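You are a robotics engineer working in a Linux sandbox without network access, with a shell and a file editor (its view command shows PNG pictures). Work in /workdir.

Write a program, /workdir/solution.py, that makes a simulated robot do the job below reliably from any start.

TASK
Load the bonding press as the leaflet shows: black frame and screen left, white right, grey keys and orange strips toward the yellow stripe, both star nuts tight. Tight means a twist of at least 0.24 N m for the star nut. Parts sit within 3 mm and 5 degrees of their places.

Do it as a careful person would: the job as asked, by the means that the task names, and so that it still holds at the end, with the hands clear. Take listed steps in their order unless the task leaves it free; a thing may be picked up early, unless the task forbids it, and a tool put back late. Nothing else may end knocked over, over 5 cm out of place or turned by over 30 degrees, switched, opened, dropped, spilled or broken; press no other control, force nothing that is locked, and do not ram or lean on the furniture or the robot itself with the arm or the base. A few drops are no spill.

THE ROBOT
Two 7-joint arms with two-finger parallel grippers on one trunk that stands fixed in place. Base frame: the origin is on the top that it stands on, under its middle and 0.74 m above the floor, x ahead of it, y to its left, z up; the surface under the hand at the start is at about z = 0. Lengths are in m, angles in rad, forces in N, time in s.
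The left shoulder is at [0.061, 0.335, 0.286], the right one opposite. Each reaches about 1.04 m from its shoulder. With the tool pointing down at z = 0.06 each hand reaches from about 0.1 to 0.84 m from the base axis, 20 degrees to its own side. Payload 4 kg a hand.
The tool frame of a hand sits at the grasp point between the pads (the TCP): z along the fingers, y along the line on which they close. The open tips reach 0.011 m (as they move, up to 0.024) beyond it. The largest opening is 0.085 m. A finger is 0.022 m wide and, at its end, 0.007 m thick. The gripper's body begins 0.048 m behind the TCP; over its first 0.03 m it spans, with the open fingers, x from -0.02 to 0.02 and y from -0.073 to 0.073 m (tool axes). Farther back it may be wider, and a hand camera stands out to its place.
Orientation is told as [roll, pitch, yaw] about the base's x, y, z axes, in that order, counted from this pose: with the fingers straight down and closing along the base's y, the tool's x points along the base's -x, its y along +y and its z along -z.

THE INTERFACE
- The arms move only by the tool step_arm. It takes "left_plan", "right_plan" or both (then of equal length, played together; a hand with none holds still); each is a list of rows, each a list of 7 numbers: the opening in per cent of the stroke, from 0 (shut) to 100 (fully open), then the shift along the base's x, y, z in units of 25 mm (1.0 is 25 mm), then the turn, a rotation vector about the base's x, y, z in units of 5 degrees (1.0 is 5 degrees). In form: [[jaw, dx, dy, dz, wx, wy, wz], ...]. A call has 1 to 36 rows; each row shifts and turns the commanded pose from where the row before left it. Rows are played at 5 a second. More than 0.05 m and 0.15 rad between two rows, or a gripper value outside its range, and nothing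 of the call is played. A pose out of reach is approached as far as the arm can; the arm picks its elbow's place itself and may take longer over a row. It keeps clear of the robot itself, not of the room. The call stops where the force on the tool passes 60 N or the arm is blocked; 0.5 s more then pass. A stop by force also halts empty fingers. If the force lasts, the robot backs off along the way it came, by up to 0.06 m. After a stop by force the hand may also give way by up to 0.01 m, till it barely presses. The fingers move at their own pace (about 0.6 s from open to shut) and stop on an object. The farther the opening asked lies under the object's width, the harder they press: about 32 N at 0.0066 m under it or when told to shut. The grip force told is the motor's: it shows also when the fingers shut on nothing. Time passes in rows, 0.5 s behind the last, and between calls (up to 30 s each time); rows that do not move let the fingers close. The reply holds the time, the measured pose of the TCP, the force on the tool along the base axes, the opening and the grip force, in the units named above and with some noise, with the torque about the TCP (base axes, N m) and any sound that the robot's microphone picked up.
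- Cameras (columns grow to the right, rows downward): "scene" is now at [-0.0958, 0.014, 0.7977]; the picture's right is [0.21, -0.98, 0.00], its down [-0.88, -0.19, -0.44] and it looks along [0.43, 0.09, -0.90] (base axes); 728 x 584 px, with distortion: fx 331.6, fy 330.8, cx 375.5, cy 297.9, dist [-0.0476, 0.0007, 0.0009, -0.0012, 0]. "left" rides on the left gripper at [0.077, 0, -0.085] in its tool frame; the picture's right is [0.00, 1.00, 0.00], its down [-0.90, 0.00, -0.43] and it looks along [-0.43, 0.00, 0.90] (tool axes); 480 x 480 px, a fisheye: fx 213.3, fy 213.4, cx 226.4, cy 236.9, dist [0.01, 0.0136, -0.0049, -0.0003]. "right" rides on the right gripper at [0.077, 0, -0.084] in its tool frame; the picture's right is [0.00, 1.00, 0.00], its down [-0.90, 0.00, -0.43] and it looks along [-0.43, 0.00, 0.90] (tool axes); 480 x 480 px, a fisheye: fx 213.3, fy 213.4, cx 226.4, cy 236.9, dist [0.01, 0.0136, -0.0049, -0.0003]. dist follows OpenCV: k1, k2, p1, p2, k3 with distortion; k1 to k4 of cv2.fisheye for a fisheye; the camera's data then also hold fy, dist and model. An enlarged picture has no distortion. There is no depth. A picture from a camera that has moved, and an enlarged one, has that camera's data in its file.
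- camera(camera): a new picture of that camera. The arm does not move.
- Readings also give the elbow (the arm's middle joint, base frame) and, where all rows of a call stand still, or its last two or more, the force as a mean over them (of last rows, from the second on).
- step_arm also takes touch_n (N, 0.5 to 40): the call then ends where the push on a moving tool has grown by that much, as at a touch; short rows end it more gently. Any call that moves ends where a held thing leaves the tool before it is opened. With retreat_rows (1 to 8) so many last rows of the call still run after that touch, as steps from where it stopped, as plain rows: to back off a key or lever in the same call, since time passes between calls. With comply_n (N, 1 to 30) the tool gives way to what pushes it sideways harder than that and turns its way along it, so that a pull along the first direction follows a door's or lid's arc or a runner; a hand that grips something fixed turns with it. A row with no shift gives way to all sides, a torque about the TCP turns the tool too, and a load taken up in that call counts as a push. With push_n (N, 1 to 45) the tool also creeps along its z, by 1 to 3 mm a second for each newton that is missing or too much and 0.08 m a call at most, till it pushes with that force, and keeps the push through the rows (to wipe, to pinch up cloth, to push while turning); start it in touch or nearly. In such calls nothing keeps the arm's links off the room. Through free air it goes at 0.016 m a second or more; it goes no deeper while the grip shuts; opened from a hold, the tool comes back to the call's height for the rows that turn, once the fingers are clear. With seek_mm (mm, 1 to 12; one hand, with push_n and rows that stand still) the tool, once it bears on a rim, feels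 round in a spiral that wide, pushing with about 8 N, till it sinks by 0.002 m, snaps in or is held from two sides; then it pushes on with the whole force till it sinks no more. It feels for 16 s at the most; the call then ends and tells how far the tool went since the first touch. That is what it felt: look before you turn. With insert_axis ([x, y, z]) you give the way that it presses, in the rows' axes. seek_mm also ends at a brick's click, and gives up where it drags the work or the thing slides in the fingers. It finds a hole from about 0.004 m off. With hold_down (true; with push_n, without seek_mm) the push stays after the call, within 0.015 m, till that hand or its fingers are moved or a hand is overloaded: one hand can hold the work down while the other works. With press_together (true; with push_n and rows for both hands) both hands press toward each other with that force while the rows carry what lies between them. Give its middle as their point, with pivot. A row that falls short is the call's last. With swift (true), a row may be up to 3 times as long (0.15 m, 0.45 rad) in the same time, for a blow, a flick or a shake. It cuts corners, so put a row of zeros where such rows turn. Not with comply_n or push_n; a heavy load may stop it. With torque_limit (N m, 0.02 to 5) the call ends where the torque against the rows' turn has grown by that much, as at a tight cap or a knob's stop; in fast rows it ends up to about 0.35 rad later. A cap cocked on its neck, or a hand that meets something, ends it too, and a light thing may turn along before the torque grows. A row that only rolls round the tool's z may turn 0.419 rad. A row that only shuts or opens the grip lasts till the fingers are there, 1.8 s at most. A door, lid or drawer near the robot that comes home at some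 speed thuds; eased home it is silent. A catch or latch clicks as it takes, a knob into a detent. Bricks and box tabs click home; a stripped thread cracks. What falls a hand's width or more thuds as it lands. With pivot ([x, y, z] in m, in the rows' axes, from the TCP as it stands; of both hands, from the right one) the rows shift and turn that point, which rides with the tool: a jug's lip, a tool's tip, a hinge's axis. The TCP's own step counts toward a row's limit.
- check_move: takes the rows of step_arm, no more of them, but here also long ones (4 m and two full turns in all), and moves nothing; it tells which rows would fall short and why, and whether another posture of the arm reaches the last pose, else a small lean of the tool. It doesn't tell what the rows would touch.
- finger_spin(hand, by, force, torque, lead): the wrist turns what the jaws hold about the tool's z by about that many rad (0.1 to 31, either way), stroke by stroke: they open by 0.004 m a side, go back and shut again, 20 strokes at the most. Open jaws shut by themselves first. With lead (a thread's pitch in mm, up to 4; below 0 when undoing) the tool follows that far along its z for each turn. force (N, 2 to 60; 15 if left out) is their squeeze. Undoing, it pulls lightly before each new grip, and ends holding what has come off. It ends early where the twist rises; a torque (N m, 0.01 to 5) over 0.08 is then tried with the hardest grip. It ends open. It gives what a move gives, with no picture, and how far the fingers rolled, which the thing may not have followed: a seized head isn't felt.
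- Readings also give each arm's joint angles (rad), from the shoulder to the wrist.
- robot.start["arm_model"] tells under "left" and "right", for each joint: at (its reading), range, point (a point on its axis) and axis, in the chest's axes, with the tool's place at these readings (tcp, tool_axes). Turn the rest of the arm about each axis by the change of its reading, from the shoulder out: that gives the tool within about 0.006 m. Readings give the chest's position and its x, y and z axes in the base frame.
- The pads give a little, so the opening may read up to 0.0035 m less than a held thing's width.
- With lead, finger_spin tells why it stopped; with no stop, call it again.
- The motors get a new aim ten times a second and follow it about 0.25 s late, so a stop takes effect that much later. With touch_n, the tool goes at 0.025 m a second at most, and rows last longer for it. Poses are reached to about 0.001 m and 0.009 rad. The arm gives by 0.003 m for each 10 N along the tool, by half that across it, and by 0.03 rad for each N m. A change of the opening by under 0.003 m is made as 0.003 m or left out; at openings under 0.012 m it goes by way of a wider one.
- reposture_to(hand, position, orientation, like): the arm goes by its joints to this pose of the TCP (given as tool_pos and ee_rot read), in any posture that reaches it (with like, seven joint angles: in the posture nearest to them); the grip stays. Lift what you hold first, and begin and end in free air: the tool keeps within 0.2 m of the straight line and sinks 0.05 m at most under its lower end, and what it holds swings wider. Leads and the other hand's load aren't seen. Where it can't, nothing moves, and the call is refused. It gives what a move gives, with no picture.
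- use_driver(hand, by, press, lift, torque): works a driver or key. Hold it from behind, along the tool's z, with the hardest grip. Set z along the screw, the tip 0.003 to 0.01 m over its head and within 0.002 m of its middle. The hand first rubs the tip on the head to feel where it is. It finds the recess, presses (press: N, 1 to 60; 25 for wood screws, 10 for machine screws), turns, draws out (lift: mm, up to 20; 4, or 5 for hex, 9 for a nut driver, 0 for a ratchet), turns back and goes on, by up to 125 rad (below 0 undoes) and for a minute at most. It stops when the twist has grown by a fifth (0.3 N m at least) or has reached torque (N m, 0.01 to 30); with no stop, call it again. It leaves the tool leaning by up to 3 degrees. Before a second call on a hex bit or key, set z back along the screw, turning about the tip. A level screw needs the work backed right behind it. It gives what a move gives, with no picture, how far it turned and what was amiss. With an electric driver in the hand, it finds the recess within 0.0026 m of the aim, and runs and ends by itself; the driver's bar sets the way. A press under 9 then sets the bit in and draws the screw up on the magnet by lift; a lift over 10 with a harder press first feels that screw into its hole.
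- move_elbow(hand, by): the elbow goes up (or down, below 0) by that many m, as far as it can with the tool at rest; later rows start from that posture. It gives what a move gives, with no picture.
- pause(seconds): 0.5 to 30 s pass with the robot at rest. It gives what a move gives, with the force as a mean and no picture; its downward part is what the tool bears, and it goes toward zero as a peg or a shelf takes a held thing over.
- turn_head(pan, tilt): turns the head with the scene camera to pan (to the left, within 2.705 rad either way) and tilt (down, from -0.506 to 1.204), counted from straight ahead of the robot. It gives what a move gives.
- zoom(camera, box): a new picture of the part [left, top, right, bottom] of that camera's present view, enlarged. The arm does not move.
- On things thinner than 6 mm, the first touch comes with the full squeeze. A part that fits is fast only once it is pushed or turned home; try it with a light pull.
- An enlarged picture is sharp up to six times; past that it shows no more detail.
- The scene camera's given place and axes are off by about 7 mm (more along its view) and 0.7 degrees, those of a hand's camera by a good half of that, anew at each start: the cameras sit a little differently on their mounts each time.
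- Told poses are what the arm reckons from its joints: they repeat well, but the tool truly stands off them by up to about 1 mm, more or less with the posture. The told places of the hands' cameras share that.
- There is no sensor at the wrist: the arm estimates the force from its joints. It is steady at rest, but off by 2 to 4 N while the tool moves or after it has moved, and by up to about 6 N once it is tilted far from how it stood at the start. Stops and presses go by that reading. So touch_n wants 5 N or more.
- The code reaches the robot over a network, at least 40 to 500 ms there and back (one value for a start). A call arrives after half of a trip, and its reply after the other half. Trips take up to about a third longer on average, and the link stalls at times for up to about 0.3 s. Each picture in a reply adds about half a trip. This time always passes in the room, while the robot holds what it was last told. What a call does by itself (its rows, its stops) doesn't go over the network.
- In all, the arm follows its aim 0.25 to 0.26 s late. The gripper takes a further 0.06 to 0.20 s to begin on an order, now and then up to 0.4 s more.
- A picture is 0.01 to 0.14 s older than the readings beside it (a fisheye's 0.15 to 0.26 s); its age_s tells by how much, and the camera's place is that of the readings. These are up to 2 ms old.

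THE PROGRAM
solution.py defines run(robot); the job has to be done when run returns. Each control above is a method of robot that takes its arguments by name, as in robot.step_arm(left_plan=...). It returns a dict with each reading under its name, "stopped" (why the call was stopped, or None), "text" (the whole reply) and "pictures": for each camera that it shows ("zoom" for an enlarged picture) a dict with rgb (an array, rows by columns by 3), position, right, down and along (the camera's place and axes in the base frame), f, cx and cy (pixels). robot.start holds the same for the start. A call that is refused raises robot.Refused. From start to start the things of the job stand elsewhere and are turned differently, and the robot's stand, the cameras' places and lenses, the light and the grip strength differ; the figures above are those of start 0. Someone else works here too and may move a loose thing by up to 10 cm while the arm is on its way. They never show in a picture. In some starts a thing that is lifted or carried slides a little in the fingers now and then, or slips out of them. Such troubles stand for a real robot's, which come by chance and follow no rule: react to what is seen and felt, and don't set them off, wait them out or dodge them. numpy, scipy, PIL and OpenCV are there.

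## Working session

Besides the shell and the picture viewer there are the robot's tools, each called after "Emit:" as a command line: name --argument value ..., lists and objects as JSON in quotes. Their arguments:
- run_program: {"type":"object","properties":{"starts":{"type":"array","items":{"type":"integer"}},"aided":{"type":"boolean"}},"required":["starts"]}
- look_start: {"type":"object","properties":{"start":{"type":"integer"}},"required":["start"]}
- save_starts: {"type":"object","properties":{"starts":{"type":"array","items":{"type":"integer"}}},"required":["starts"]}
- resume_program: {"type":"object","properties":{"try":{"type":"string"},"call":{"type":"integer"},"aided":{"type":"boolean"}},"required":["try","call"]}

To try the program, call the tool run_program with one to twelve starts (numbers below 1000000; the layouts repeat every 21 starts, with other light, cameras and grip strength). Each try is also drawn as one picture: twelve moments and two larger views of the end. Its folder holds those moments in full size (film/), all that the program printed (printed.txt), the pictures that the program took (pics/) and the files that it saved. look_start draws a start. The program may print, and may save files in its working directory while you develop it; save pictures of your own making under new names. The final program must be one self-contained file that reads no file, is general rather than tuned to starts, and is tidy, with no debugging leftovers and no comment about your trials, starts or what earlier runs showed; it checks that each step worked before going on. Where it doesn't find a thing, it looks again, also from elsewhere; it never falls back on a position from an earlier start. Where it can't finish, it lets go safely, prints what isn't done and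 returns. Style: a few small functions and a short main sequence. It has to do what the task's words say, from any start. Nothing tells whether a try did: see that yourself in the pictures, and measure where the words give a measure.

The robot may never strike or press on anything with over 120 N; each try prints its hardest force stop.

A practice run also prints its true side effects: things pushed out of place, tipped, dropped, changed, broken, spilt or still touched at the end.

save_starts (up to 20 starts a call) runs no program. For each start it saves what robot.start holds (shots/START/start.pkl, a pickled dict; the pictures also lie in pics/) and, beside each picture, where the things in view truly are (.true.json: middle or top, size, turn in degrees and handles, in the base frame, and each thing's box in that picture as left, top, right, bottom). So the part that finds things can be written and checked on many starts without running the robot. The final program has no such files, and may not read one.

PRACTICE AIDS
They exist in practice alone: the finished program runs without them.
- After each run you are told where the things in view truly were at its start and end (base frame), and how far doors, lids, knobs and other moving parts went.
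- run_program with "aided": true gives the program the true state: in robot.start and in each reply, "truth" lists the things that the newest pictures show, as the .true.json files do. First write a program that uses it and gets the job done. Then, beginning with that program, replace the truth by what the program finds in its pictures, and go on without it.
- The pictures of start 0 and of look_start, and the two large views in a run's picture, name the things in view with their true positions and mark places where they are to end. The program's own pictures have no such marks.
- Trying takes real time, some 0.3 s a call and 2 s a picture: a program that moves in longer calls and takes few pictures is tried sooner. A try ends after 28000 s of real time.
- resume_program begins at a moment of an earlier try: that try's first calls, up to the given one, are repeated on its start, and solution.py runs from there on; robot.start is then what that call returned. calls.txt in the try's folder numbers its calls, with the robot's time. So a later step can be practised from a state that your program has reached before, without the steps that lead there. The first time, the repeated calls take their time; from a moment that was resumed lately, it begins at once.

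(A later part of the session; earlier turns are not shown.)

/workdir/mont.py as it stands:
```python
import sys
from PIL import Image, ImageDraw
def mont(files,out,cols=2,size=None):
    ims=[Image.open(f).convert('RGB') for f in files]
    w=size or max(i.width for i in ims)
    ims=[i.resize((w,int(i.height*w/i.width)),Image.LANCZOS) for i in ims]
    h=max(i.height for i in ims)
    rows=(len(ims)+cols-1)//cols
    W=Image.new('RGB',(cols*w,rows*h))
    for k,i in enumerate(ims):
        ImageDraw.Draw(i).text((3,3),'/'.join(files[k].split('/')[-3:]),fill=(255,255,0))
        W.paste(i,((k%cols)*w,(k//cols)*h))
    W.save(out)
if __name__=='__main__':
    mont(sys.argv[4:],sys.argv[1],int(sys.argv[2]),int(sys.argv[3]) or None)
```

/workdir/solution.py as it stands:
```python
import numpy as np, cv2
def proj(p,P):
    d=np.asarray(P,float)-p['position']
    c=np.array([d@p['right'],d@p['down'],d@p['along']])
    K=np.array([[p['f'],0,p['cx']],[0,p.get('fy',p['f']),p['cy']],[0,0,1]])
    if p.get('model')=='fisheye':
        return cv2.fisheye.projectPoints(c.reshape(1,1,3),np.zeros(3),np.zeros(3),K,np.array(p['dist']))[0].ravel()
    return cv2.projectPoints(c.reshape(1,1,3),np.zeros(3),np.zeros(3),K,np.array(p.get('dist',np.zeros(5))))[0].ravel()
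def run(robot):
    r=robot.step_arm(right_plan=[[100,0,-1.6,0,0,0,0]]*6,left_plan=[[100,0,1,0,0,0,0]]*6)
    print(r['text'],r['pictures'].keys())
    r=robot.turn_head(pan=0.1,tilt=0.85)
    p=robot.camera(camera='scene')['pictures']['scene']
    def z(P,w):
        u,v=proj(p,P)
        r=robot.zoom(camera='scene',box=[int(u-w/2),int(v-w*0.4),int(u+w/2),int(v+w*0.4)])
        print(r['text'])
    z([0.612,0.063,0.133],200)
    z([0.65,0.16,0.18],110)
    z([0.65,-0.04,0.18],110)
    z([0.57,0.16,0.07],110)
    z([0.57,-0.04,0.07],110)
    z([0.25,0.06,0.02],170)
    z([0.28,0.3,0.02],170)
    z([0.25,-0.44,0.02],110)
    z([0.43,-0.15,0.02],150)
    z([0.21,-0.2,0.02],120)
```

View /workdir/view/a.png

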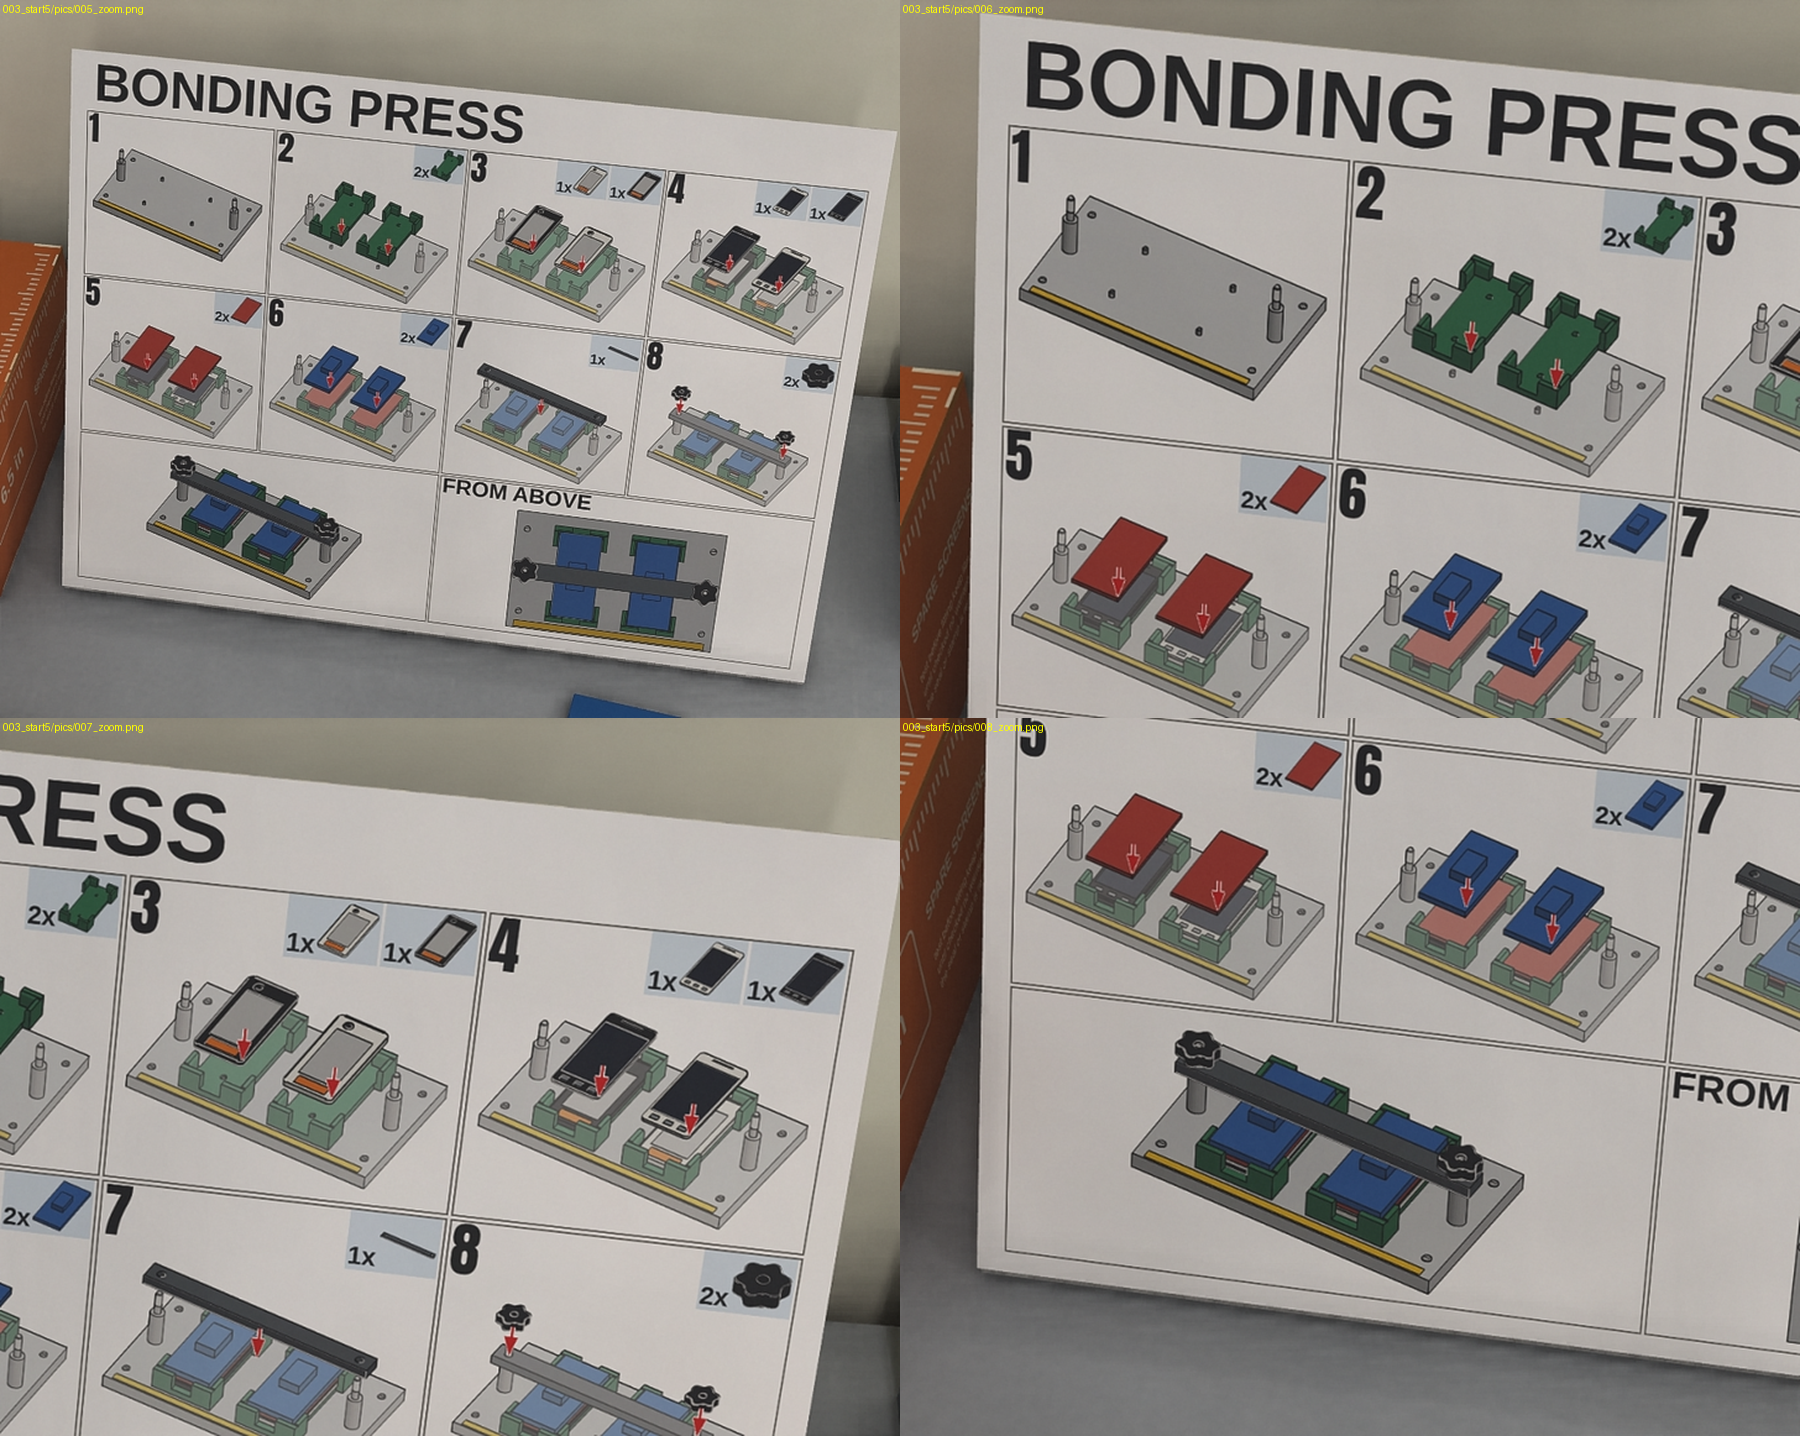

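View /workdir/view/b.png

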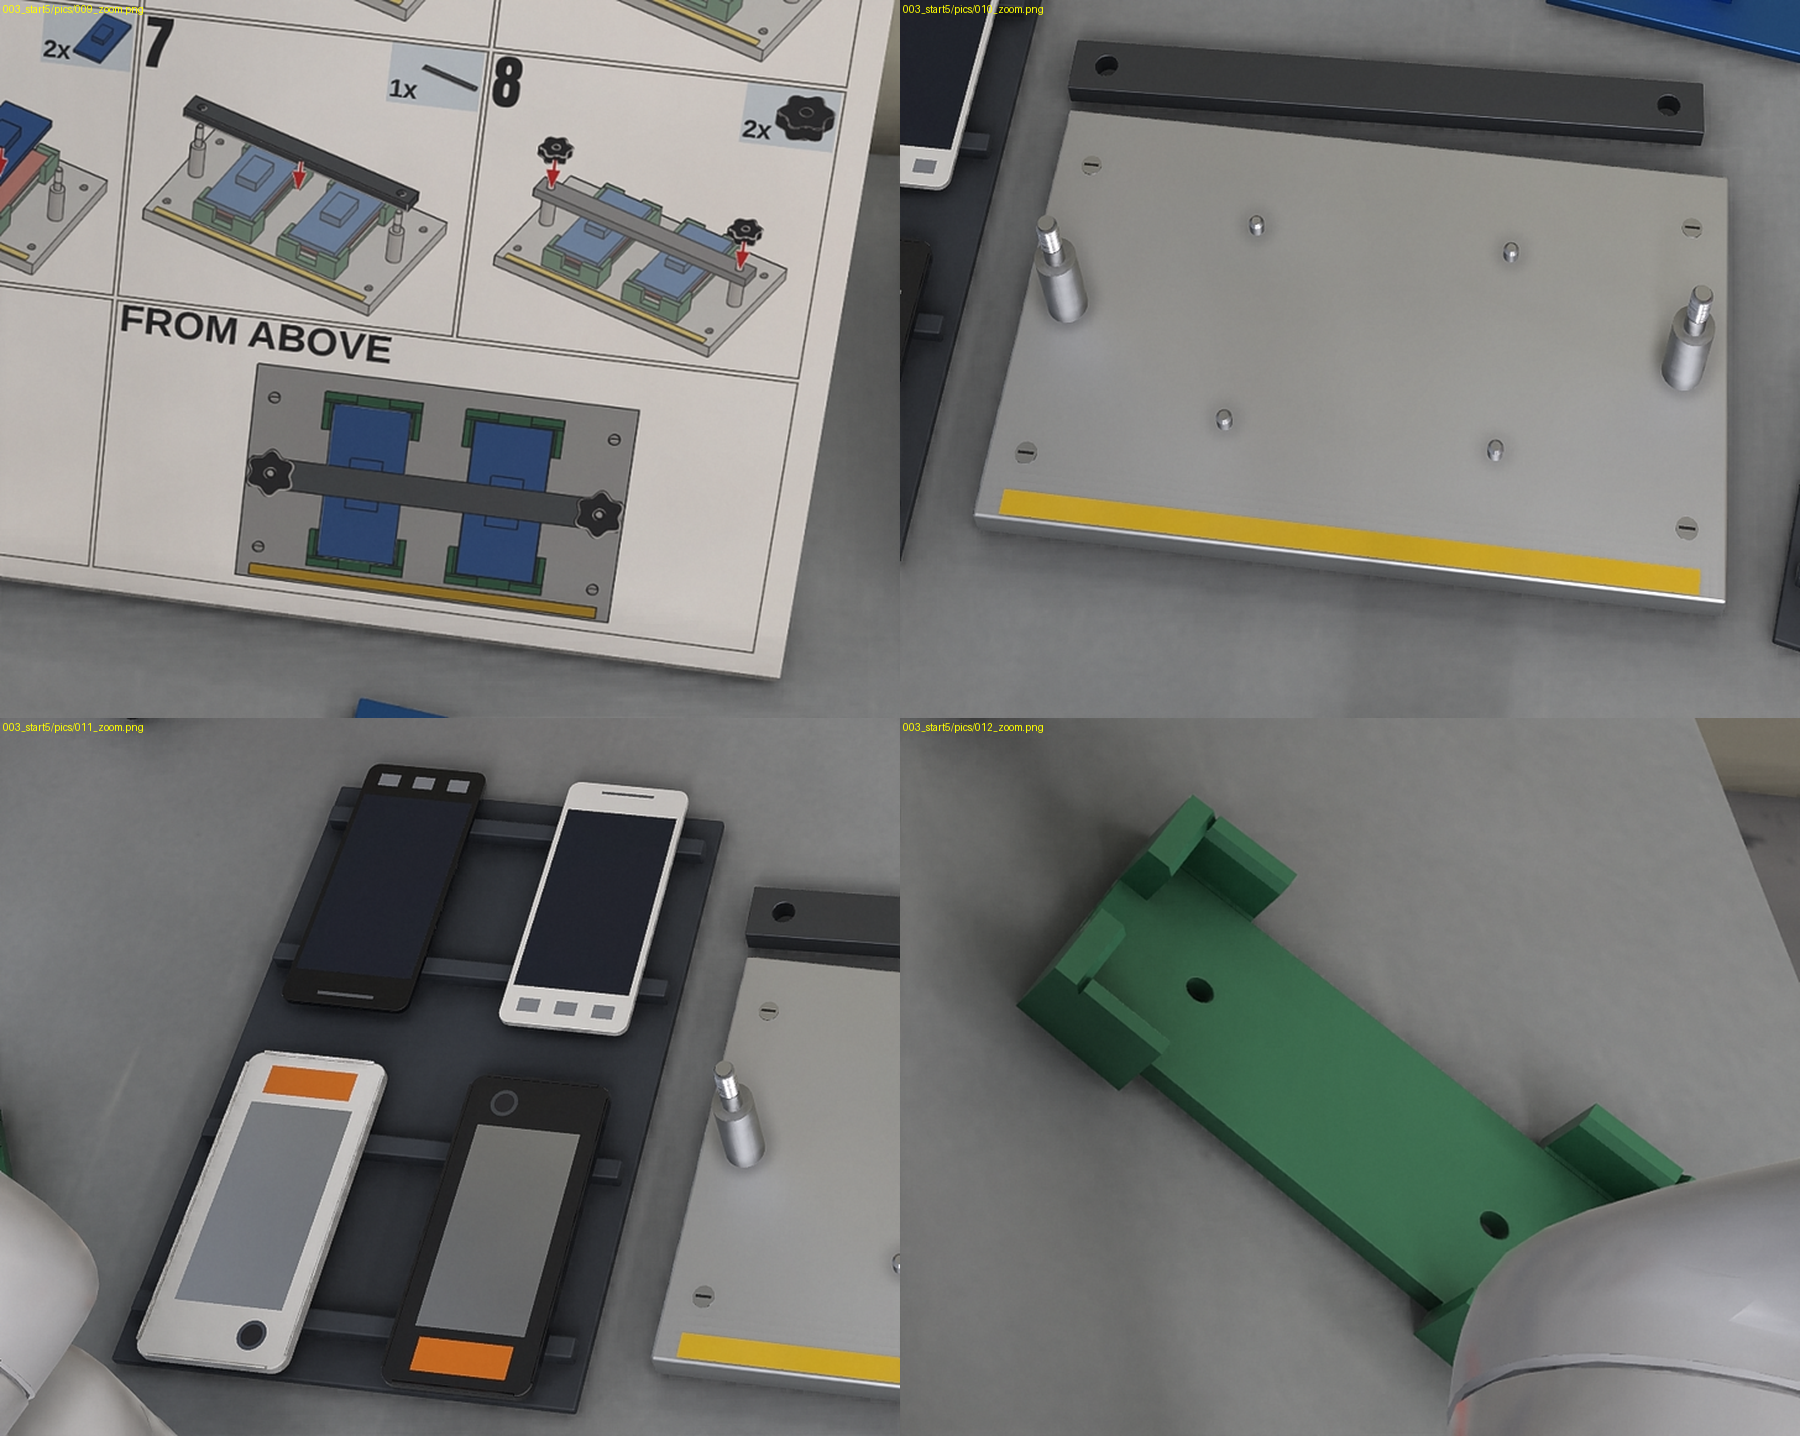

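```bash
cd /workdir; P=runs/003_start5/pics; python3 mont.py view/a.png 3 640 $P/013_zoom.png $P/014_zoom.png shots/1/pics/000_scene.png shots/7/pics/000_scene.png shots/8/pics/000_scene.png shots/3/pics/000_scene.png
```

```text
(no output)
```

View /workdir/view/a.png

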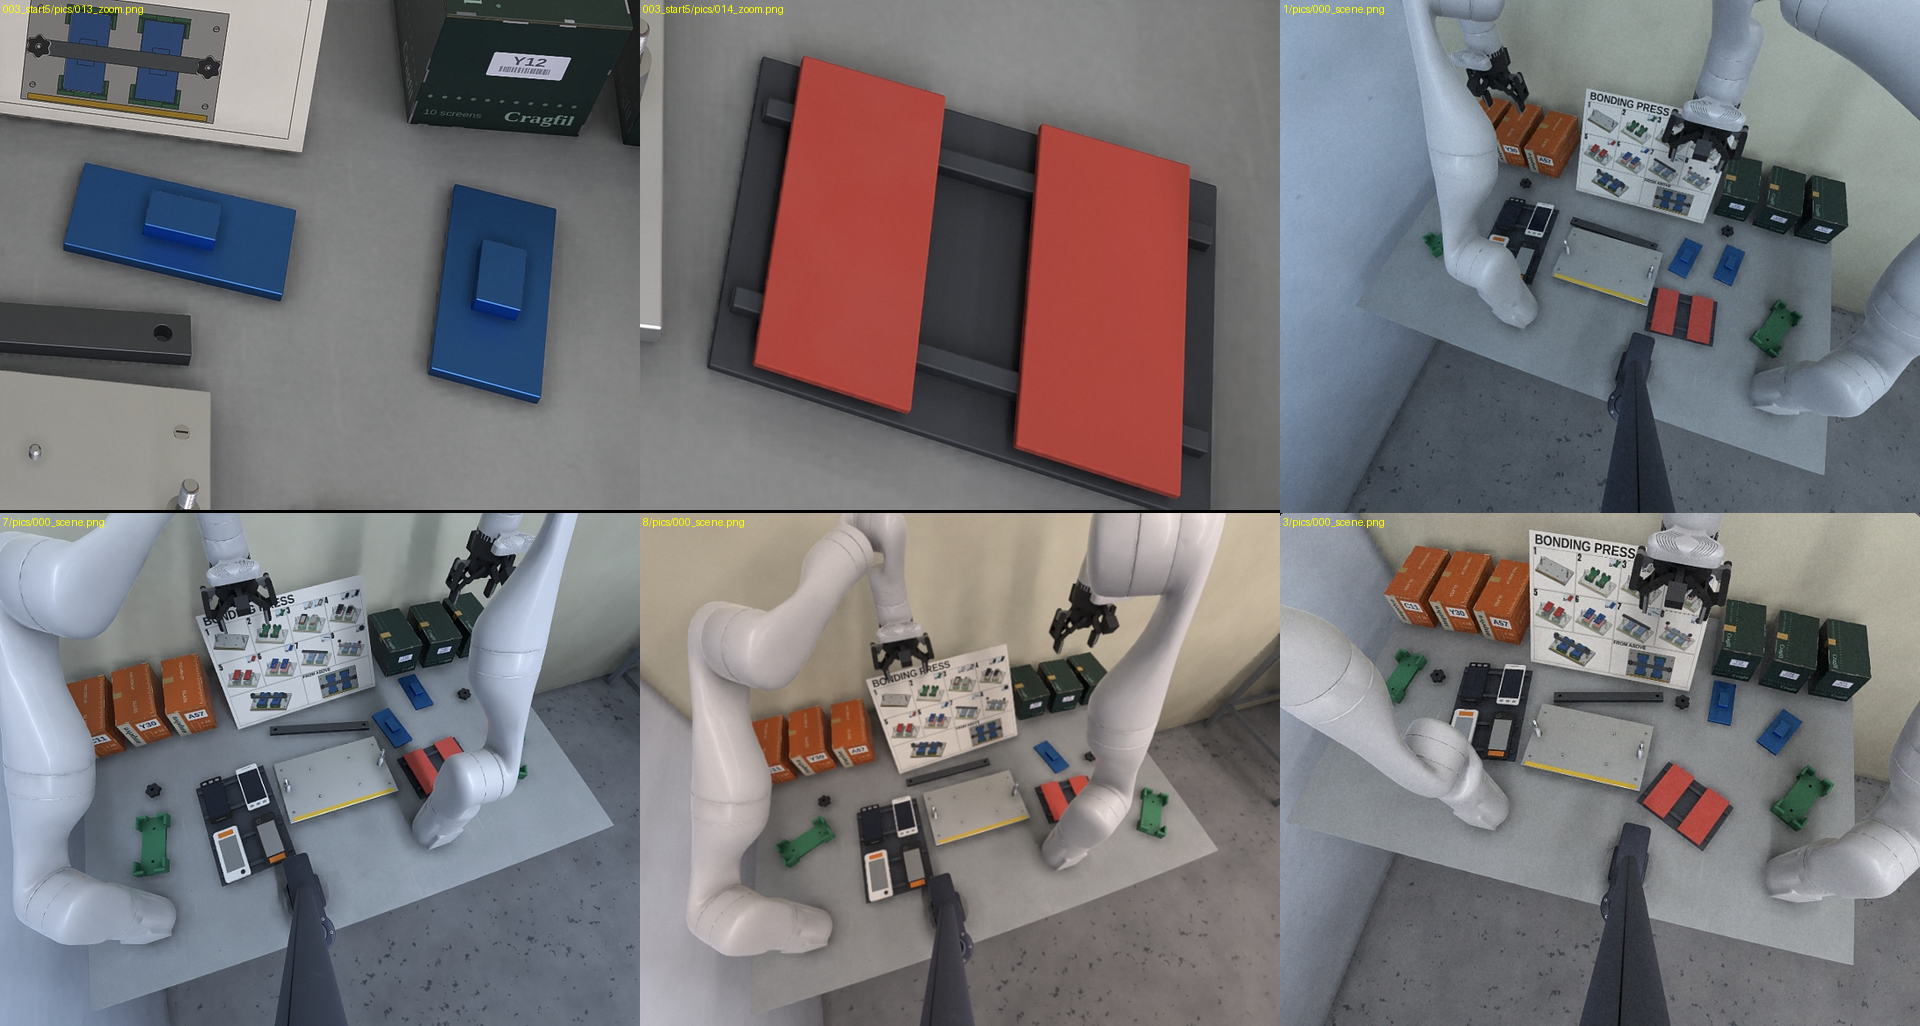

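```bash
cd /workdir; cat > kin0.py <<'E'
import numpy as np, pickle
from scipy.spatial.transform import Rotation as Rot
np.set_printoptions(precision=4,suppress=True,linewidth=160)
def fk(m,q):
    R=np.eye(3);t=np.zeros(3);P=[];A=[]
    for a,p,d in zip(np.array(m['axis']),np.array(m['point']),np.array(q)-m['at']):
        a=a/np.linalg.norm(a)
        P.append(R@p+t);A.append(R@a)
        Ri=Rot.from_rotvec(a*d).as_matrix()
        t=R@(p-Ri@p)+t;R=R@Ri
    return R@np.array(m['tcp'])+t,R@np.array(m['tool_axes']).T,np.array(P),np.array(A)
if __name__=='__main__':
  for i in [0,5,7]:
    s=pickle.load(open(f'shots/{i}/start.pkl','rb'))
    for h in ['left','right']:
        m=s['arm_model'][h]
        p,R,P,A=fk(m,np.zeros(7))
        print(i,h,p+s['chest position']);print(R);print(np.c_[P+s['chest position'],A])
E
python3 kin0.py | head -48
python3 - <<'E'
import pickle,numpy as np
from scipy.spatial.transform import Rotation as Rot
np.set_printoptions(precision=4,suppress=True,linewidth=160)
R0=np.diag([-1.,1,-1])
for i in range(0,20,3):
    s=pickle.load(open(f'/workdir/shots/{i}/start.pkl','rb'))
    for h in ['left','right']:
        p=s['pictures'][h]
        R=Rot.from_euler('xyz',s[h+'_ee_rot']).as_matrix()@R0
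        print(i,h,R.T@(p['position']-s[h+'_tool_pos']),R.T@p['along'],R.T@p['right'],p['f'],p['fy'],p['cx'],p['cy'],p['dist'])
E
```

```text
0 left [0.06   0.3286 1.3304]
[[-1.     -0.     -0.0001]
 [ 0.     -1.     -0.    ]
 [-0.0001 -0.      1.    ]]
[[ 0.0601  0.33    0.1575  0.      0.     -1.    ]
 [ 0.0601  0.3354  0.2858  0.0001  1.      0.    ]
 [ 0.0601  0.3417  0.4962 -0.      0.      1.    ]
 [ 0.0601  0.3354  0.7066  0.0001  1.      0.    ]
 [ 0.0601  0.329   0.915  -0.0001 -0.      1.    ]
 [ 0.0601  0.3288  1.0209  0.0001  1.      0.    ]
 [ 0.0601  0.3286  1.1884 -0.0001 -0.      1.    ]]
0 right [ 0.06   -0.3286  1.3305]
[[-1.     -0.0001 -0.0001]
 [ 0.0001 -1.     -0.    ]
 [-0.0001 -0.      1.    ]]
[[ 0.0601 -0.33    0.1575  0.      0.      1.    ]
 [ 0.0601 -0.3354  0.2858 -0.      1.      0.    ]
 [ 0.0601 -0.3417  0.4962 -0.     -0.     -1.    ]
 [ 0.0601 -0.3354  0.7066  0.0001  1.      0.0001]
 [ 0.0601 -0.3291  0.915  -0.      0.     -1.    ]
 [ 0.0601 -0.3288  1.021   0.0002  1.      0.0001]
 [ 0.0601 -0.3287  1.1884  0.0001  0.     -1.    ]]
5 left [0.06   0.3285 1.3304]
[[-1.  0. -0.]
 [-0. -1.  0.]
 [-0.  0.  1.]]
[[ 0.06    0.3299  0.1575  0.      0.     -1.    ]
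 [ 0.06    0.3352  0.2858  0.      1.      0.    ]
 [ 0.06    0.3417  0.4962  0.      0.      1.    ]
 [ 0.06    0.3353  0.7066 -0.      1.      0.    ]
 [ 0.0599  0.3289  0.915   0.     -0.0001  1.    ]
 [ 0.06    0.3287  1.0209  0.      1.     -0.    ]
 [ 0.06    0.3285  1.1883 -0.      0.      1.    ]]
5 right [ 0.0599 -0.3288  1.3303]
[[-1.      0.0002  0.0001]
 [-0.0002 -1.      0.    ]
 [ 0.0001  0.      1.    ]]
[[ 0.06   -0.3301  0.1575  0.      0.      1.    ]
 [ 0.06   -0.3354  0.2858  0.0001  1.      0.    ]
 [ 0.06   -0.3419  0.4962  0.0001  0.     -1.    ]
 [ 0.06   -0.3355  0.7065  0.      1.     -0.    ]
 [ 0.06   -0.3291  0.915  -0.     -0.0001 -1.    ]
 [ 0.0599 -0.3289  1.0208 -0.0001  1.     -0.0001]
 [ 0.0599 -0.3288  1.1883 -0.0001 -0.     -1.    ]]
7 left [0.0603 0.3286 1.3305]
[[-1.      0.0001 -0.0001]
 [-0.0001 -1.      0.    ]
 [-0.0001  0.      1.    ]]
0 left [ 0.0768  0.0004 -0.0848] [-0.4296 -0.0002  0.903 ] [-0.0001  1.      0.0002] 213.3 213.4 226.4 236.9 [ 0.01    0.0136 -0.0049 -0.0003]
0 right [ 0.077  -0.001  -0.0845] [-0.4301 -0.0005  0.9029] [-0.0003  1.      0.0004] 213.3 213.4 226.4 236.9 [ 0.01    0.0136 -0.0049 -0.0003]
3 left [ 0.0764  0.0001 -0.0849] [-0.4307  0.0018  0.9025] [-0.0002  1.     -0.0022] 213.3 213.4 226.4 236.9 [ 0.01    0.0136 -0.0049 -0.0003]
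3 right [ 0.0779  0.001  -0.0849] [-0.4308  0.0024  0.9025] [ 0.0006  1.     -0.0024] 213.3 213.4 226.4 236.9 [ 0.01    0.0136 -0.0049 -0.0003]
6 left [ 0.0771 -0.0003 -0.0847] [-0.4299  0.0005  0.903 ] [ 0.001   1.     -0.0001] 213.3 213.4 226.4 236.9 [ 0.01    0.0136 -0.0049 -0.0003]
6 right [ 0.0755  0.     -0.0847] [-0.43    0.001   0.9028] [ 0.0017  1.     -0.0002] 213.3 213.4 226.4 236.9 [ 0.01    0.0136 -0.0049 -0.0003]
9 left [ 0.0765  0.0006 -0.0847] [-0.4307  0.0008  0.9024] [ 0.001   1.     -0.0004] 213.3 213.4 226.4 236.9 [ 0.01    0.0136 -0.0049 -0.0003]
9 right [ 0.079  -0.0005 -0.0846] [-0.4309  0.0012  0.9023] [ 0.0006  1.     -0.0011] 213.3 213.4 226.4 236.9 [ 0.01    0.0136 -0.0049 -0.0003]
12 left [ 0.0767 -0.0002 -0.0846] [-0.4307 -0.0003  0.9024] [-0.0009  1.     -0.0001] 213.3 213.4 226.4 236.9 [ 0.01    0.0136 -0.0049 -0.0003]
12 right [ 0.0776 -0.0009 -0.0847] [-0.4291  0.0004  0.9034] [-0.0015  1.     -0.0011] 213.3 213.4 226.4 236.9 [ 0.01    0.0136 -0.0049 -0.0003]
15 left [ 0.0771 -0.0001 -0.0849] [-0.4313  0.      0.9023] [0.001  1.     0.0005] 213.3 213.4 226.4 236.9 [ 0.01    0.0136 -0.0049 -0.0003]
15 right [ 0.0762 -0.0017 -0.0846] [-0.4313  0.0016  0.9021] [ 0.0022  1.     -0.0007] 213.3 213.4 226.4 236.9 [ 0.01    0.0136 -0.0049 -0.0003]
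18 left [ 0.0761  0.0001 -0.0835] [-0.4293 -0.0005  0.9032] [0.0013 1.     0.0012] 213.3 213.4 226.4 236.9 [ 0.01    0.0136 -0.0049 -0.0003]
18 right [ 0.0786  0.0007 -0.0844] [-0.4305 -0.0008  0.9026] [-0.0006  1.      0.0005] 213.3 213.4 226.4 236.9 [ 0.01    0.0136 -0.0049 -0.0003]
```

```bash
cd /workdir; cat > base0.py <<'E'
import numpy as np, cv2, pickle, time
from scipy.spatial.transform import Rotation as Rot
np.set_printoptions(precision=4,suppress=True,linewidth=160)
R0=np.diag([-1.,1,-1])
def proj(p,P):
    d=np.asarray(P,float).reshape(-1,3)-p['position']
    c=d@np.array([p['right'],p['down'],p['along']]).T
    K=np.array([[p['f'],0,p['cx']],[0,p.get('fy',p['f']),p['cy']],[0,0,1]])
    if p.get('model')=='fisheye':
        return cv2.fisheye.projectPoints(c.reshape(-1,1,3),np.zeros(3),np.zeros(3),K,np.array(p['dist']))[0].reshape(-1,2)
    return cv2.projectPoints(c.reshape(-1,1,3),np.zeros(3),np.zeros(3),K,np.array(p.get('dist',np.zeros(5))))[0].reshape(-1,2)
def ori(yaw,tilt=0,roll=0):
    return Rot.from_euler('xyz',[roll,tilt,yaw],degrees=True).as_matrix()@R0
class B:
    def __init__(s,robot):
        s.robot=robot;s.r=robot.start;s.jaw={'left':100,'right':100};s.log=[]
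        s.lens={h:robot.start['pictures'][h] for h in s.jaw} if 'left' in robot.start['pictures'] else None
    def pose(s,h):
        return np.array(s.r[h+'_tool_pos']),Rot.from_euler('xyz',s.r[h+'_ee_rot']).as_matrix()@R0
    def move(s,h,p,R=None,jaw=None,step=0.04,**kw):
        p0,Ra=s.pose(h)
        if R is None:R=Ra
        if jaw is not None:s.jaw[h]=jaw
        d=np.array(p)-p0;w=Rot.from_matrix(R@Ra.T).as_rotvec()
        n=int(max(1,np.ceil(np.linalg.norm(d)/step),np.ceil(np.linalg.norm(w)/0.13)))
        row=[s.jaw[h],*(d/n/0.025),*(np.degrees(w)/5/n)]
        s.r=s.robot.step_arm(**{h+'_plan':[list(map(float,row))]*n},**kw)
        p1,R1=s.pose(h)
        print('move',h,np.array(p),'err mm',(p1-p)*1e3,'deg',np.degrees(Rot.from_matrix(R1@R.T).as_rotvec()).round(2),s.r['stopped'],s.r[h+'_joint angles'],s.r[h+'_wrist_force'])
    def look(s,h,P,half,tag=''):
        s.r=s.robot.pause(seconds=0.5)
        p=s.robot.camera(camera=h)['pictures'][h]
        uv=proj(p,np.array(P)+half*np.array([[0,0,0],p['right'],-p['right'],p['down'],-p['down']]))
        w=max(np.ptp(uv,axis=0).max()/2,40)
        u,v=np.clip(uv[0],w,480-w)
        z=s.robot.zoom(camera=h,box=[int(u-w),int(v-w),int(u-w)+int(2*w),int(v-w)+int(2*w)])
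        z=z['pictures']['zoom']
        t,R=s.pose(h)
        print('look',tag,R.T@(z['position']-t),R.T@z['along'],z['f'])
        s.log.append(dict(tag=tag,h=h,pic=z,full=p,pose=(t,R),q=s.r[h+'_joint angles']))
    def view(s,h,P,half,yaw,tilt,dist,tag='',off=15,roll=0):
        R=ori(yaw,tilt,roll)
        a=np.radians(off)
        ray=R@np.array([np.sin(a-np.radians(25.5)),0,np.cos(a-np.radians(25.5))])
        cam=np.array(P)-ray*dist
        s.move(h,cam-R@np.array([0.077,0,-0.0847]),R)
        s.look(h,P,half,tag)
    def save(s):
        pickle.dump(s.log,open('log.pkl','wb'))
E
cat base0.py > solution.py; cat >> solution.py <<'E'
def run(robot):
    b=B(robot)
    print(robot.start['truth'][:3])
    C=[0.26,0.06,0.012]
    b.move('left',[0.38,0.45,0.3])
    b.view('right',C,0.16,0,0,0.30,'press',off=15)
    b.view('right',C,0.16,-60,0,0.30,'press',off=15)
    b.view('right',C,0.16,-120,0,0.30,'press',off=15)
    b.view('right',C,0.16,-180,0,0.30,'press',off=25)
    for yaw in [-180,-90,0]:
        b.view('right',[0.26,-0.06,0.04],0.04,yaw,0,0.19,'post',off=-5)
    b.view('right',[0.26,0.01,0.015],0.05,0,0,0.19,'pins',off=5)
    b.move('right',[0.35,-0.1,0.2])
    for yaw in [0,-70]:
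        b.view('right',[0.446,-0.073,0.01],0.075,yaw,0,0.2,'block',off=15)
    for yaw in [0,-70]:
        b.view('right',[0.37,-0.367,0.01],0.03,yaw,0,0.15,'nut',off=15)
    b.move('right',[0.37,-0.42,0.15],ori(-130))
    b.view('right',[0.251,-0.442,0.014],0.085,-150,0,0.18,'mould',off=25)
    b.view('right',[0.251,-0.442,0.014],0.085,-90,0,0.18,'mould',off=5)
    b.view('right',[0.251,-0.442,0.014],0.085,-42,0,0.18,'mould',off=5)
    for P,tag in [([0.36,0.354,0.016],'bs'),([0.361,0.26,0.016],'ws'),([0.215,0.259,0.017],'bf'),([0.214,0.353,0.017],'wf')]:
        b.view('left',P,0.07,0,0,0.17,tag,off=5)
    b.view('left',[0.27,0.353,0.017],0.03,0,0,0.13,'wfend',off=-10)
    b.view('left',[0.27,0.26,0.017],0.03,0,0,0.13,'bfend',off=-10)
    b.save()
E
```

```text
(no output)
```

Emit:
run_program --starts '[5]' --aided true

```text
start 5: the program ran to its end; ended at 84 s after 87 calls; force stops 0; side effects: none; picture: runs/004_start5/film.png
truly, at the start (base frame, m): alignment mould middle [0.179, 0.524, 0.014], turned -146.0 degrees; black phone frame middle [0.215, 0.259, 0.017], turned -90.0 degrees; black front screen middle [0.36, 0.354, 0.016], turned 90.0 degrees; silicone pad middle [0.219, -0.162, 0.017], turned -101.0 degrees; pressure block middle [0.446, -0.073, 0.01], turned -9.0 degrees; alignment mould middle [0.251, -0.442, 0.014], turned -42.0 degrees; white phone frame middle [0.214, 0.353, 0.017], turned 90.0 degrees; white front screen middle [0.361, 0.26, 0.016], turned -90.0 degrees; silicone pad middle [0.202, -0.254, 0.017], turned -101.0 degrees; pressure block middle [0.428, -0.245, 0.01], turned -101.0 degrees; bridge bar middle [0.372, 0.057, 0.006], turned -88.0 degrees; star nut middle [0.455, 0.508, 0.01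], turned 151.0 degrees; star nut middle [0.37, -0.367, 0.01], turned -73.0 degrees; ribbed screen rest middle [0.284, 0.307, 0.007], turned -90.0 degrees; ribbed mat rest middle [0.211, -0.208, 0.007], turned -101.0 degrees; press leaflet middle [0.612, 0.063, 0.133], turned -93.0 degrees
truly, at the end (base frame, m): alignment mould middle [0.179, 0.524, 0.014], turned -146.0 degrees; black phone frame middle [0.215, 0.259, 0.017], turned -90.0 degrees; black front screen middle [0.36, 0.354, 0.016], turned 90.0 degrees; silicone pad middle [0.219, -0.162, 0.017], turned -101.0 degrees; pressure block middle [0.446, -0.073, 0.01], turned -9.0 degrees; alignment mould middle [0.251, -0.442, 0.014], turned -42.0 degrees; white phone frame middle [0.214, 0.353, 0.017], turned 90.0 degrees; white front screen middle [0.361, 0.26, 0.016], turned -90.0 degrees; silicone pad middle [0.202, -0.254, 0.017], turned -101.0 degrees; pressure block middle [0.428, -0.245, 0.01], turned -101.0 degrees; bridge bar middle [0.372, 0.057, 0.006], turned -88.0 degrees; star nut middle [0.455, 0.508, 0.01], turned 151.0 degrees; star nut middle [0.37, -0.367, 0.01], turned -73.0 degrees; ribbed screen rest middle [0.284, 0.307, 0.007], turned -90.0 degrees; ribbed mat rest middle [0.211, -0.208, 0.007], turned -101.0 degrees; sealed ampelvo carton middle [0.611, 0.36, 0.051], turned -92.0 degrees
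-0.0016  0.9031] 1081.6
move right [ 0.387  -0.4137  0.0728] err mm [ 1.2137 -0.6305 -0.4882] deg [ 0.17  0.37 -0.13] None [-0.431, 0.494, -0.232, 2.169, 0.222, 0.508, 1.95] [-2.1, 2.6, 0.8]
look nut [ 0.0773  0.0012 -0.0848] [-0.4307 -0.0011  0.9025] 1084.5
move right [ 0.37 -0.42  0.15] err mm [-0.2  0.8  0.3] deg [-0.42  0.13 -0.  ] None [-0.278, 0.265, -0.002, 2.136, 0.012, 0.74, 1.14] [-2.1, 1.4, -2.1]
move right [ 0.1857 -0.4797  0.1093] err mm [ 0.3236 -0.5854  0.2069] deg [ 0.16 -0.04  0.17] None [-1.649, 0.25, -0.894, 2.527, 0.415, 0.492, 0.927] [-2.6, 3.0, -1.4]
look mould [ 0.0781 -0.0006 -0.0846] [-0.4313  0.0011  0.9023] 352.2
move right [ 0.251  -0.456   0.0979] err mm [ 0.2     0.1627 -0.601 ] deg [ 0.29 -0.   -0.01] None [-1.395, 0.445, -1.03, 2.454, 0.733, 0.578, 1.333] [-1.6, 0.7, -1.2]
look mould [ 0.0777  0.0013 -0.0847] [-0.4302 -0.0013  0.9028] 461.0
move right [ 0.2614 -0.4513  0.0979] err mm [-0.6763  0.4429 -0.101 ] deg [ 0.14 -0.28  0.12] None [-1.464, 0.597, -1.262, 2.44, 0.925, 0.73, 1.894] [-2.4, 1.2, 0.8]
look mould [ 0.0767  0.0016 -0.0845] [-0.4302 -0.0022  0.9027] 460.2
move left [0.3775 0.354  0.0905] err mm [-0.7647  0.     -0.2343] deg [ 0.11  0.11 -0.  ] None [2.136, -1.026, 1.628, 2.257, 1.159, 1.197, 1.986] [0.0, 1.5, 0.1]
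look bs [ 0.0769 -0.0003 -0.0847] [-0.43    0.      0.9027] 540.1
move left [0.3785 0.26   0.0905] err mm [ 0.4353 -0.7     0.0657] deg [0.29 0.11 0.11] None [2.443, -0.99, 1.676, 2.227, 1.14, 1.159, 1.735] [-0.3, -0.4, 1.1]
look ws [ 0.0768 -0.0004 -0.0848] [-0.43   -0.0001  0.9028] 535.7
move left [0.2325 0.259  0.0915] err mm [41.4353  0.     -0.6343] deg [ 0.11 -0.23  0.11] None [2.442, -0.864, 1.58, 2.531, 1.124, 1.009, 1.443] [1.3, 0.6, -0.4]
look bf [ 0.0768 -0.0004 -0.085 ] [-0.4291 -0.0007  0.9032] 427.5
move left [0.2315 0.353  0.0915] err mm [ 42.3353 -92.5     -0.0343] deg [ 0.11 -0.23  0.  ] None [2.443, -0.935, 1.515, 2.531, 1.136, 1.096, 1.398] [1.1, -1.7, 0.9]
look wf [ 0.0768 -0.0003 -0.0844] [-0.4293 -0.0007  0.9032] 335.5
move left [0.2715 0.353  0.0381] err mm [  2.4914 -91.3     53.165 ] deg [ 0.17 -0.23  0.  ] None [2.44, -0.944, 1.508, 2.532, 1.138, 1.105, 1.395] [1.5, -0.4, -0.4]
look wfend [ 0.0769 -0.0005 -0.0847] [-0.4295 -0.0009  0.9031] 972.0
move left [0.2715 0.26   0.0381] err mm [ 2.9914  0.5    35.365 ] deg [ 0.11  0.4  -0.  ] None [3.058, -0.349, 2.78, 2.531, 0.403, 0.312, 2.498] [1.3, -0.8, 1.2]
look bfend [ 0.0766 -0.0004 -0.0846] [-0.4289 -0.0005  0.9034] 1245.4
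```

```bash
cd /workdir; ls runs/004_start5; cut -c1-200 runs/004_start5/printed.txt | head -30; P=runs/004_start5/pics; python3 mont.py view/a.png 4 480 $(ls $P/*zoom.png | head -12);  python3 mont.py view/b.png 4 480 $(ls $P/*zoom.png | tail -9)
```

```text
calls.txt
film
film.png
log.pkl
pics
printed.txt
solution.py
[{'name': 'alignment mould', 'centre': [0.179, 0.524, 0.014], 'size': [0.072, 0.14, 0.027], 'yaw': -146.0, 'tilt': 0, 'foot_top_z': [0.0, 0.027]}, {'name': 'black phone frame', 'centre': [0.215, 0.259
move left [0.38 0.45 0.3 ] err mm [-0.4  0.2 -0.3] deg [-0.34 -0.   -0.11] None [1.77, -0.866, 1.182, 1.801, 0.785, 1.702, 2.512] [-0.1, 0.9, 1.1]
move right [0.2823 0.06   0.2223] err mm [ 0.0707  0.5    -0.0765] deg [-0.11  0.    0.  ] None [0.759, 0.45, -0.428, 1.609, 0.202, 1.127, 1.904] [-2.5, 0.2, 0.3]
look press [ 0.076   0.0009 -0.0849] [-0.4297 -0.0007  0.903 ] 350.3
move right [0.2712 0.0407 0.2223] err mm [ 0.4353 -0.5622 -0.1765] deg [ 0.01  0.21 -0.16] None [0.918, 0.372, -0.176, 1.691, 0.068, 1.086, 0.977] [-1.1, 2.2, 1.2]
look press [ 0.0775  0.0014 -0.0845] [-0.431  -0.0007  0.9023] 350.3
move right [0.2488 0.0407 0.2223] err mm [-0.2353  0.7378 -0.2765] deg [-0.02 -0.26 -0.38] None [1.112, 0.339, 0.014, 1.733, -0.002, 1.068, -0.056] [0.0, 2.4, -2.6]
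look press [ 0.0782  0.0004 -0.0848] [-0.4312  0.      0.9022] 354.7
move right [0.1856 0.06   0.2273] err mm [ 0.082  -0.4     0.2114] deg [-0.11 -0.17  0.21] None [1.415, 0.319, 0.209, 1.747, -0.07, 1.082, -1.18] [-0.9, 1.0, -1.1]
look press [ 0.078  -0.001  -0.0844] [-0.4303  0.0006  0.9027] 292.3
move right [ 0.2794 -0.06    0.119 ] err mm [-0.1323 -0.      0.1905] deg [-0.17  0.   -0.09] None [1.065, 0.38, 0.229, 2.107, -0.133, 0.67, -0.749] [-1.9, 1.3, -1.0]
look post [ 0.0781 -0.0012 -0.0843] [-0.4317  0.0015  0.902 ] 1112.9
move right [ 0.26   -0.0406  0.119 ] err mm [-0.3     0.4677  0.3905] deg [-0.4 -0.   0.1] None [0.829, 0.398, -0.182, 2.079, 0.117, 0.681, 0.483] [-1.0, -0.7, -0.9]
look post [ 0.0779  0.0009 -0.0847] [-0.431  -0.0014  0.9023] 1116.1
move right [ 0.2406 -0.06    0.119 ] err mm [0.0323 0.6    0.2905] deg [-0.11  0.11  0.17] None [0.497, 0.417, -0.62, 2.154, 0.382, 0.681, 1.765] [-0.7, 2.1, 1.2]
look post [ 0.0757  0.0009 -0.0843] [-0.4289 -0.001   0.9034] 1116.1
move right [0.2705 0.01   0.1083] err mm [-0.1606  1.     -0.1677] deg [-0.29  0.23  0.  ] None [0.611, 0.571, -0.574, 1.929, 0.433, 0.773, 1.71] [-1.3, 2.5, -1.7]
look pins [ 0.0756  0.001  -0.0845] [-0.4288 -0.0013  0.9034] 873.0
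move right [ 0.35 -0.1   0.2 ] err mm [0.1 0.2 0. ] deg [0. 0. 0.] None [0.133, 0.358, -0.698, 1.894, 0.274, 0.988, 2.189] [-2.6, 1.1, -0.9]
move right [ 0.4866 -0.073   0.122 ] err mm [ 0.7471 -0.1    -0.551 ] deg [-0.23  0.11  0.  ] None [0.206, 0.717, -0.555, 1.576, 0.431, 0.977, 2.246] [0.4, 0.2, -1.1]
look block [ 0.0757  0.0009 -0.0844] [-0.429  -0.001   0.9033] 544.1
move right [ 0.4599 -0.1111  0.122 ] err mm [ 0.0301 -0.1927 -0.051 ] deg [ 0.04 -0.11 -0.07] None [0.328, 0.578, -0.255, 1.742, 0.185, 0.845, 1.253] [-1.9, 1.2, -2.2]
look block [ 0.0778  0.0012 -0.0846] [-0.4309 -0.0006  0.9024] 548.1
move right [ 0.4197 -0.367   0.0728] err mm [-0.4647  0.2    -0.2882] deg [ 0.4  -0.23  0.  ] None [-0.51, 0.579, -0.546, 2.098, 0.518, 0.595, 2.74] [-1.0, 1.0, 1.1]
look nut [ 0.0756  0.001  -0.0843] [-0.4296 -0.0016  0.9031] 1081.6
move right [ 0.387  -0.4137  0.0728] err mm [ 1.2137 -0.6305 -0.4882] deg [ 0.17  0.37 -0.13] None [-0.431, 0.494, -0.232, 2.169, 0.222, 0.508, 1.95] [-2.1, 2.6, 0.8]
look nut [ 0.0773  0.0012 -0.0848] [-0.4307 -0.0011  0.9025] 1084.5
move right [ 0.37 -0.42  0.15] err mm [-0.2  0.8  0.3] deg [-0.42  0.13 -0.  ] None [-0.278, 0.265, -0.002, 2.136, 0.012, 0.74, 1.14] [-2.1, 1.4, -2.1]
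move right [ 0.1857 -0.4797  0.1093] err mm [ 0.3236 -0.5854  0.2069] deg [ 0.16 -0.04  0.17] None [-1.649, 0.25, -0.894, 2.527, 0.415, 0.492, 0.927] [-2.6, 3.0, -1.4]
look mould [ 0.0781 -0.0006 -0.0846] [-0.4313  0.0011  0.9023] 352.2
```

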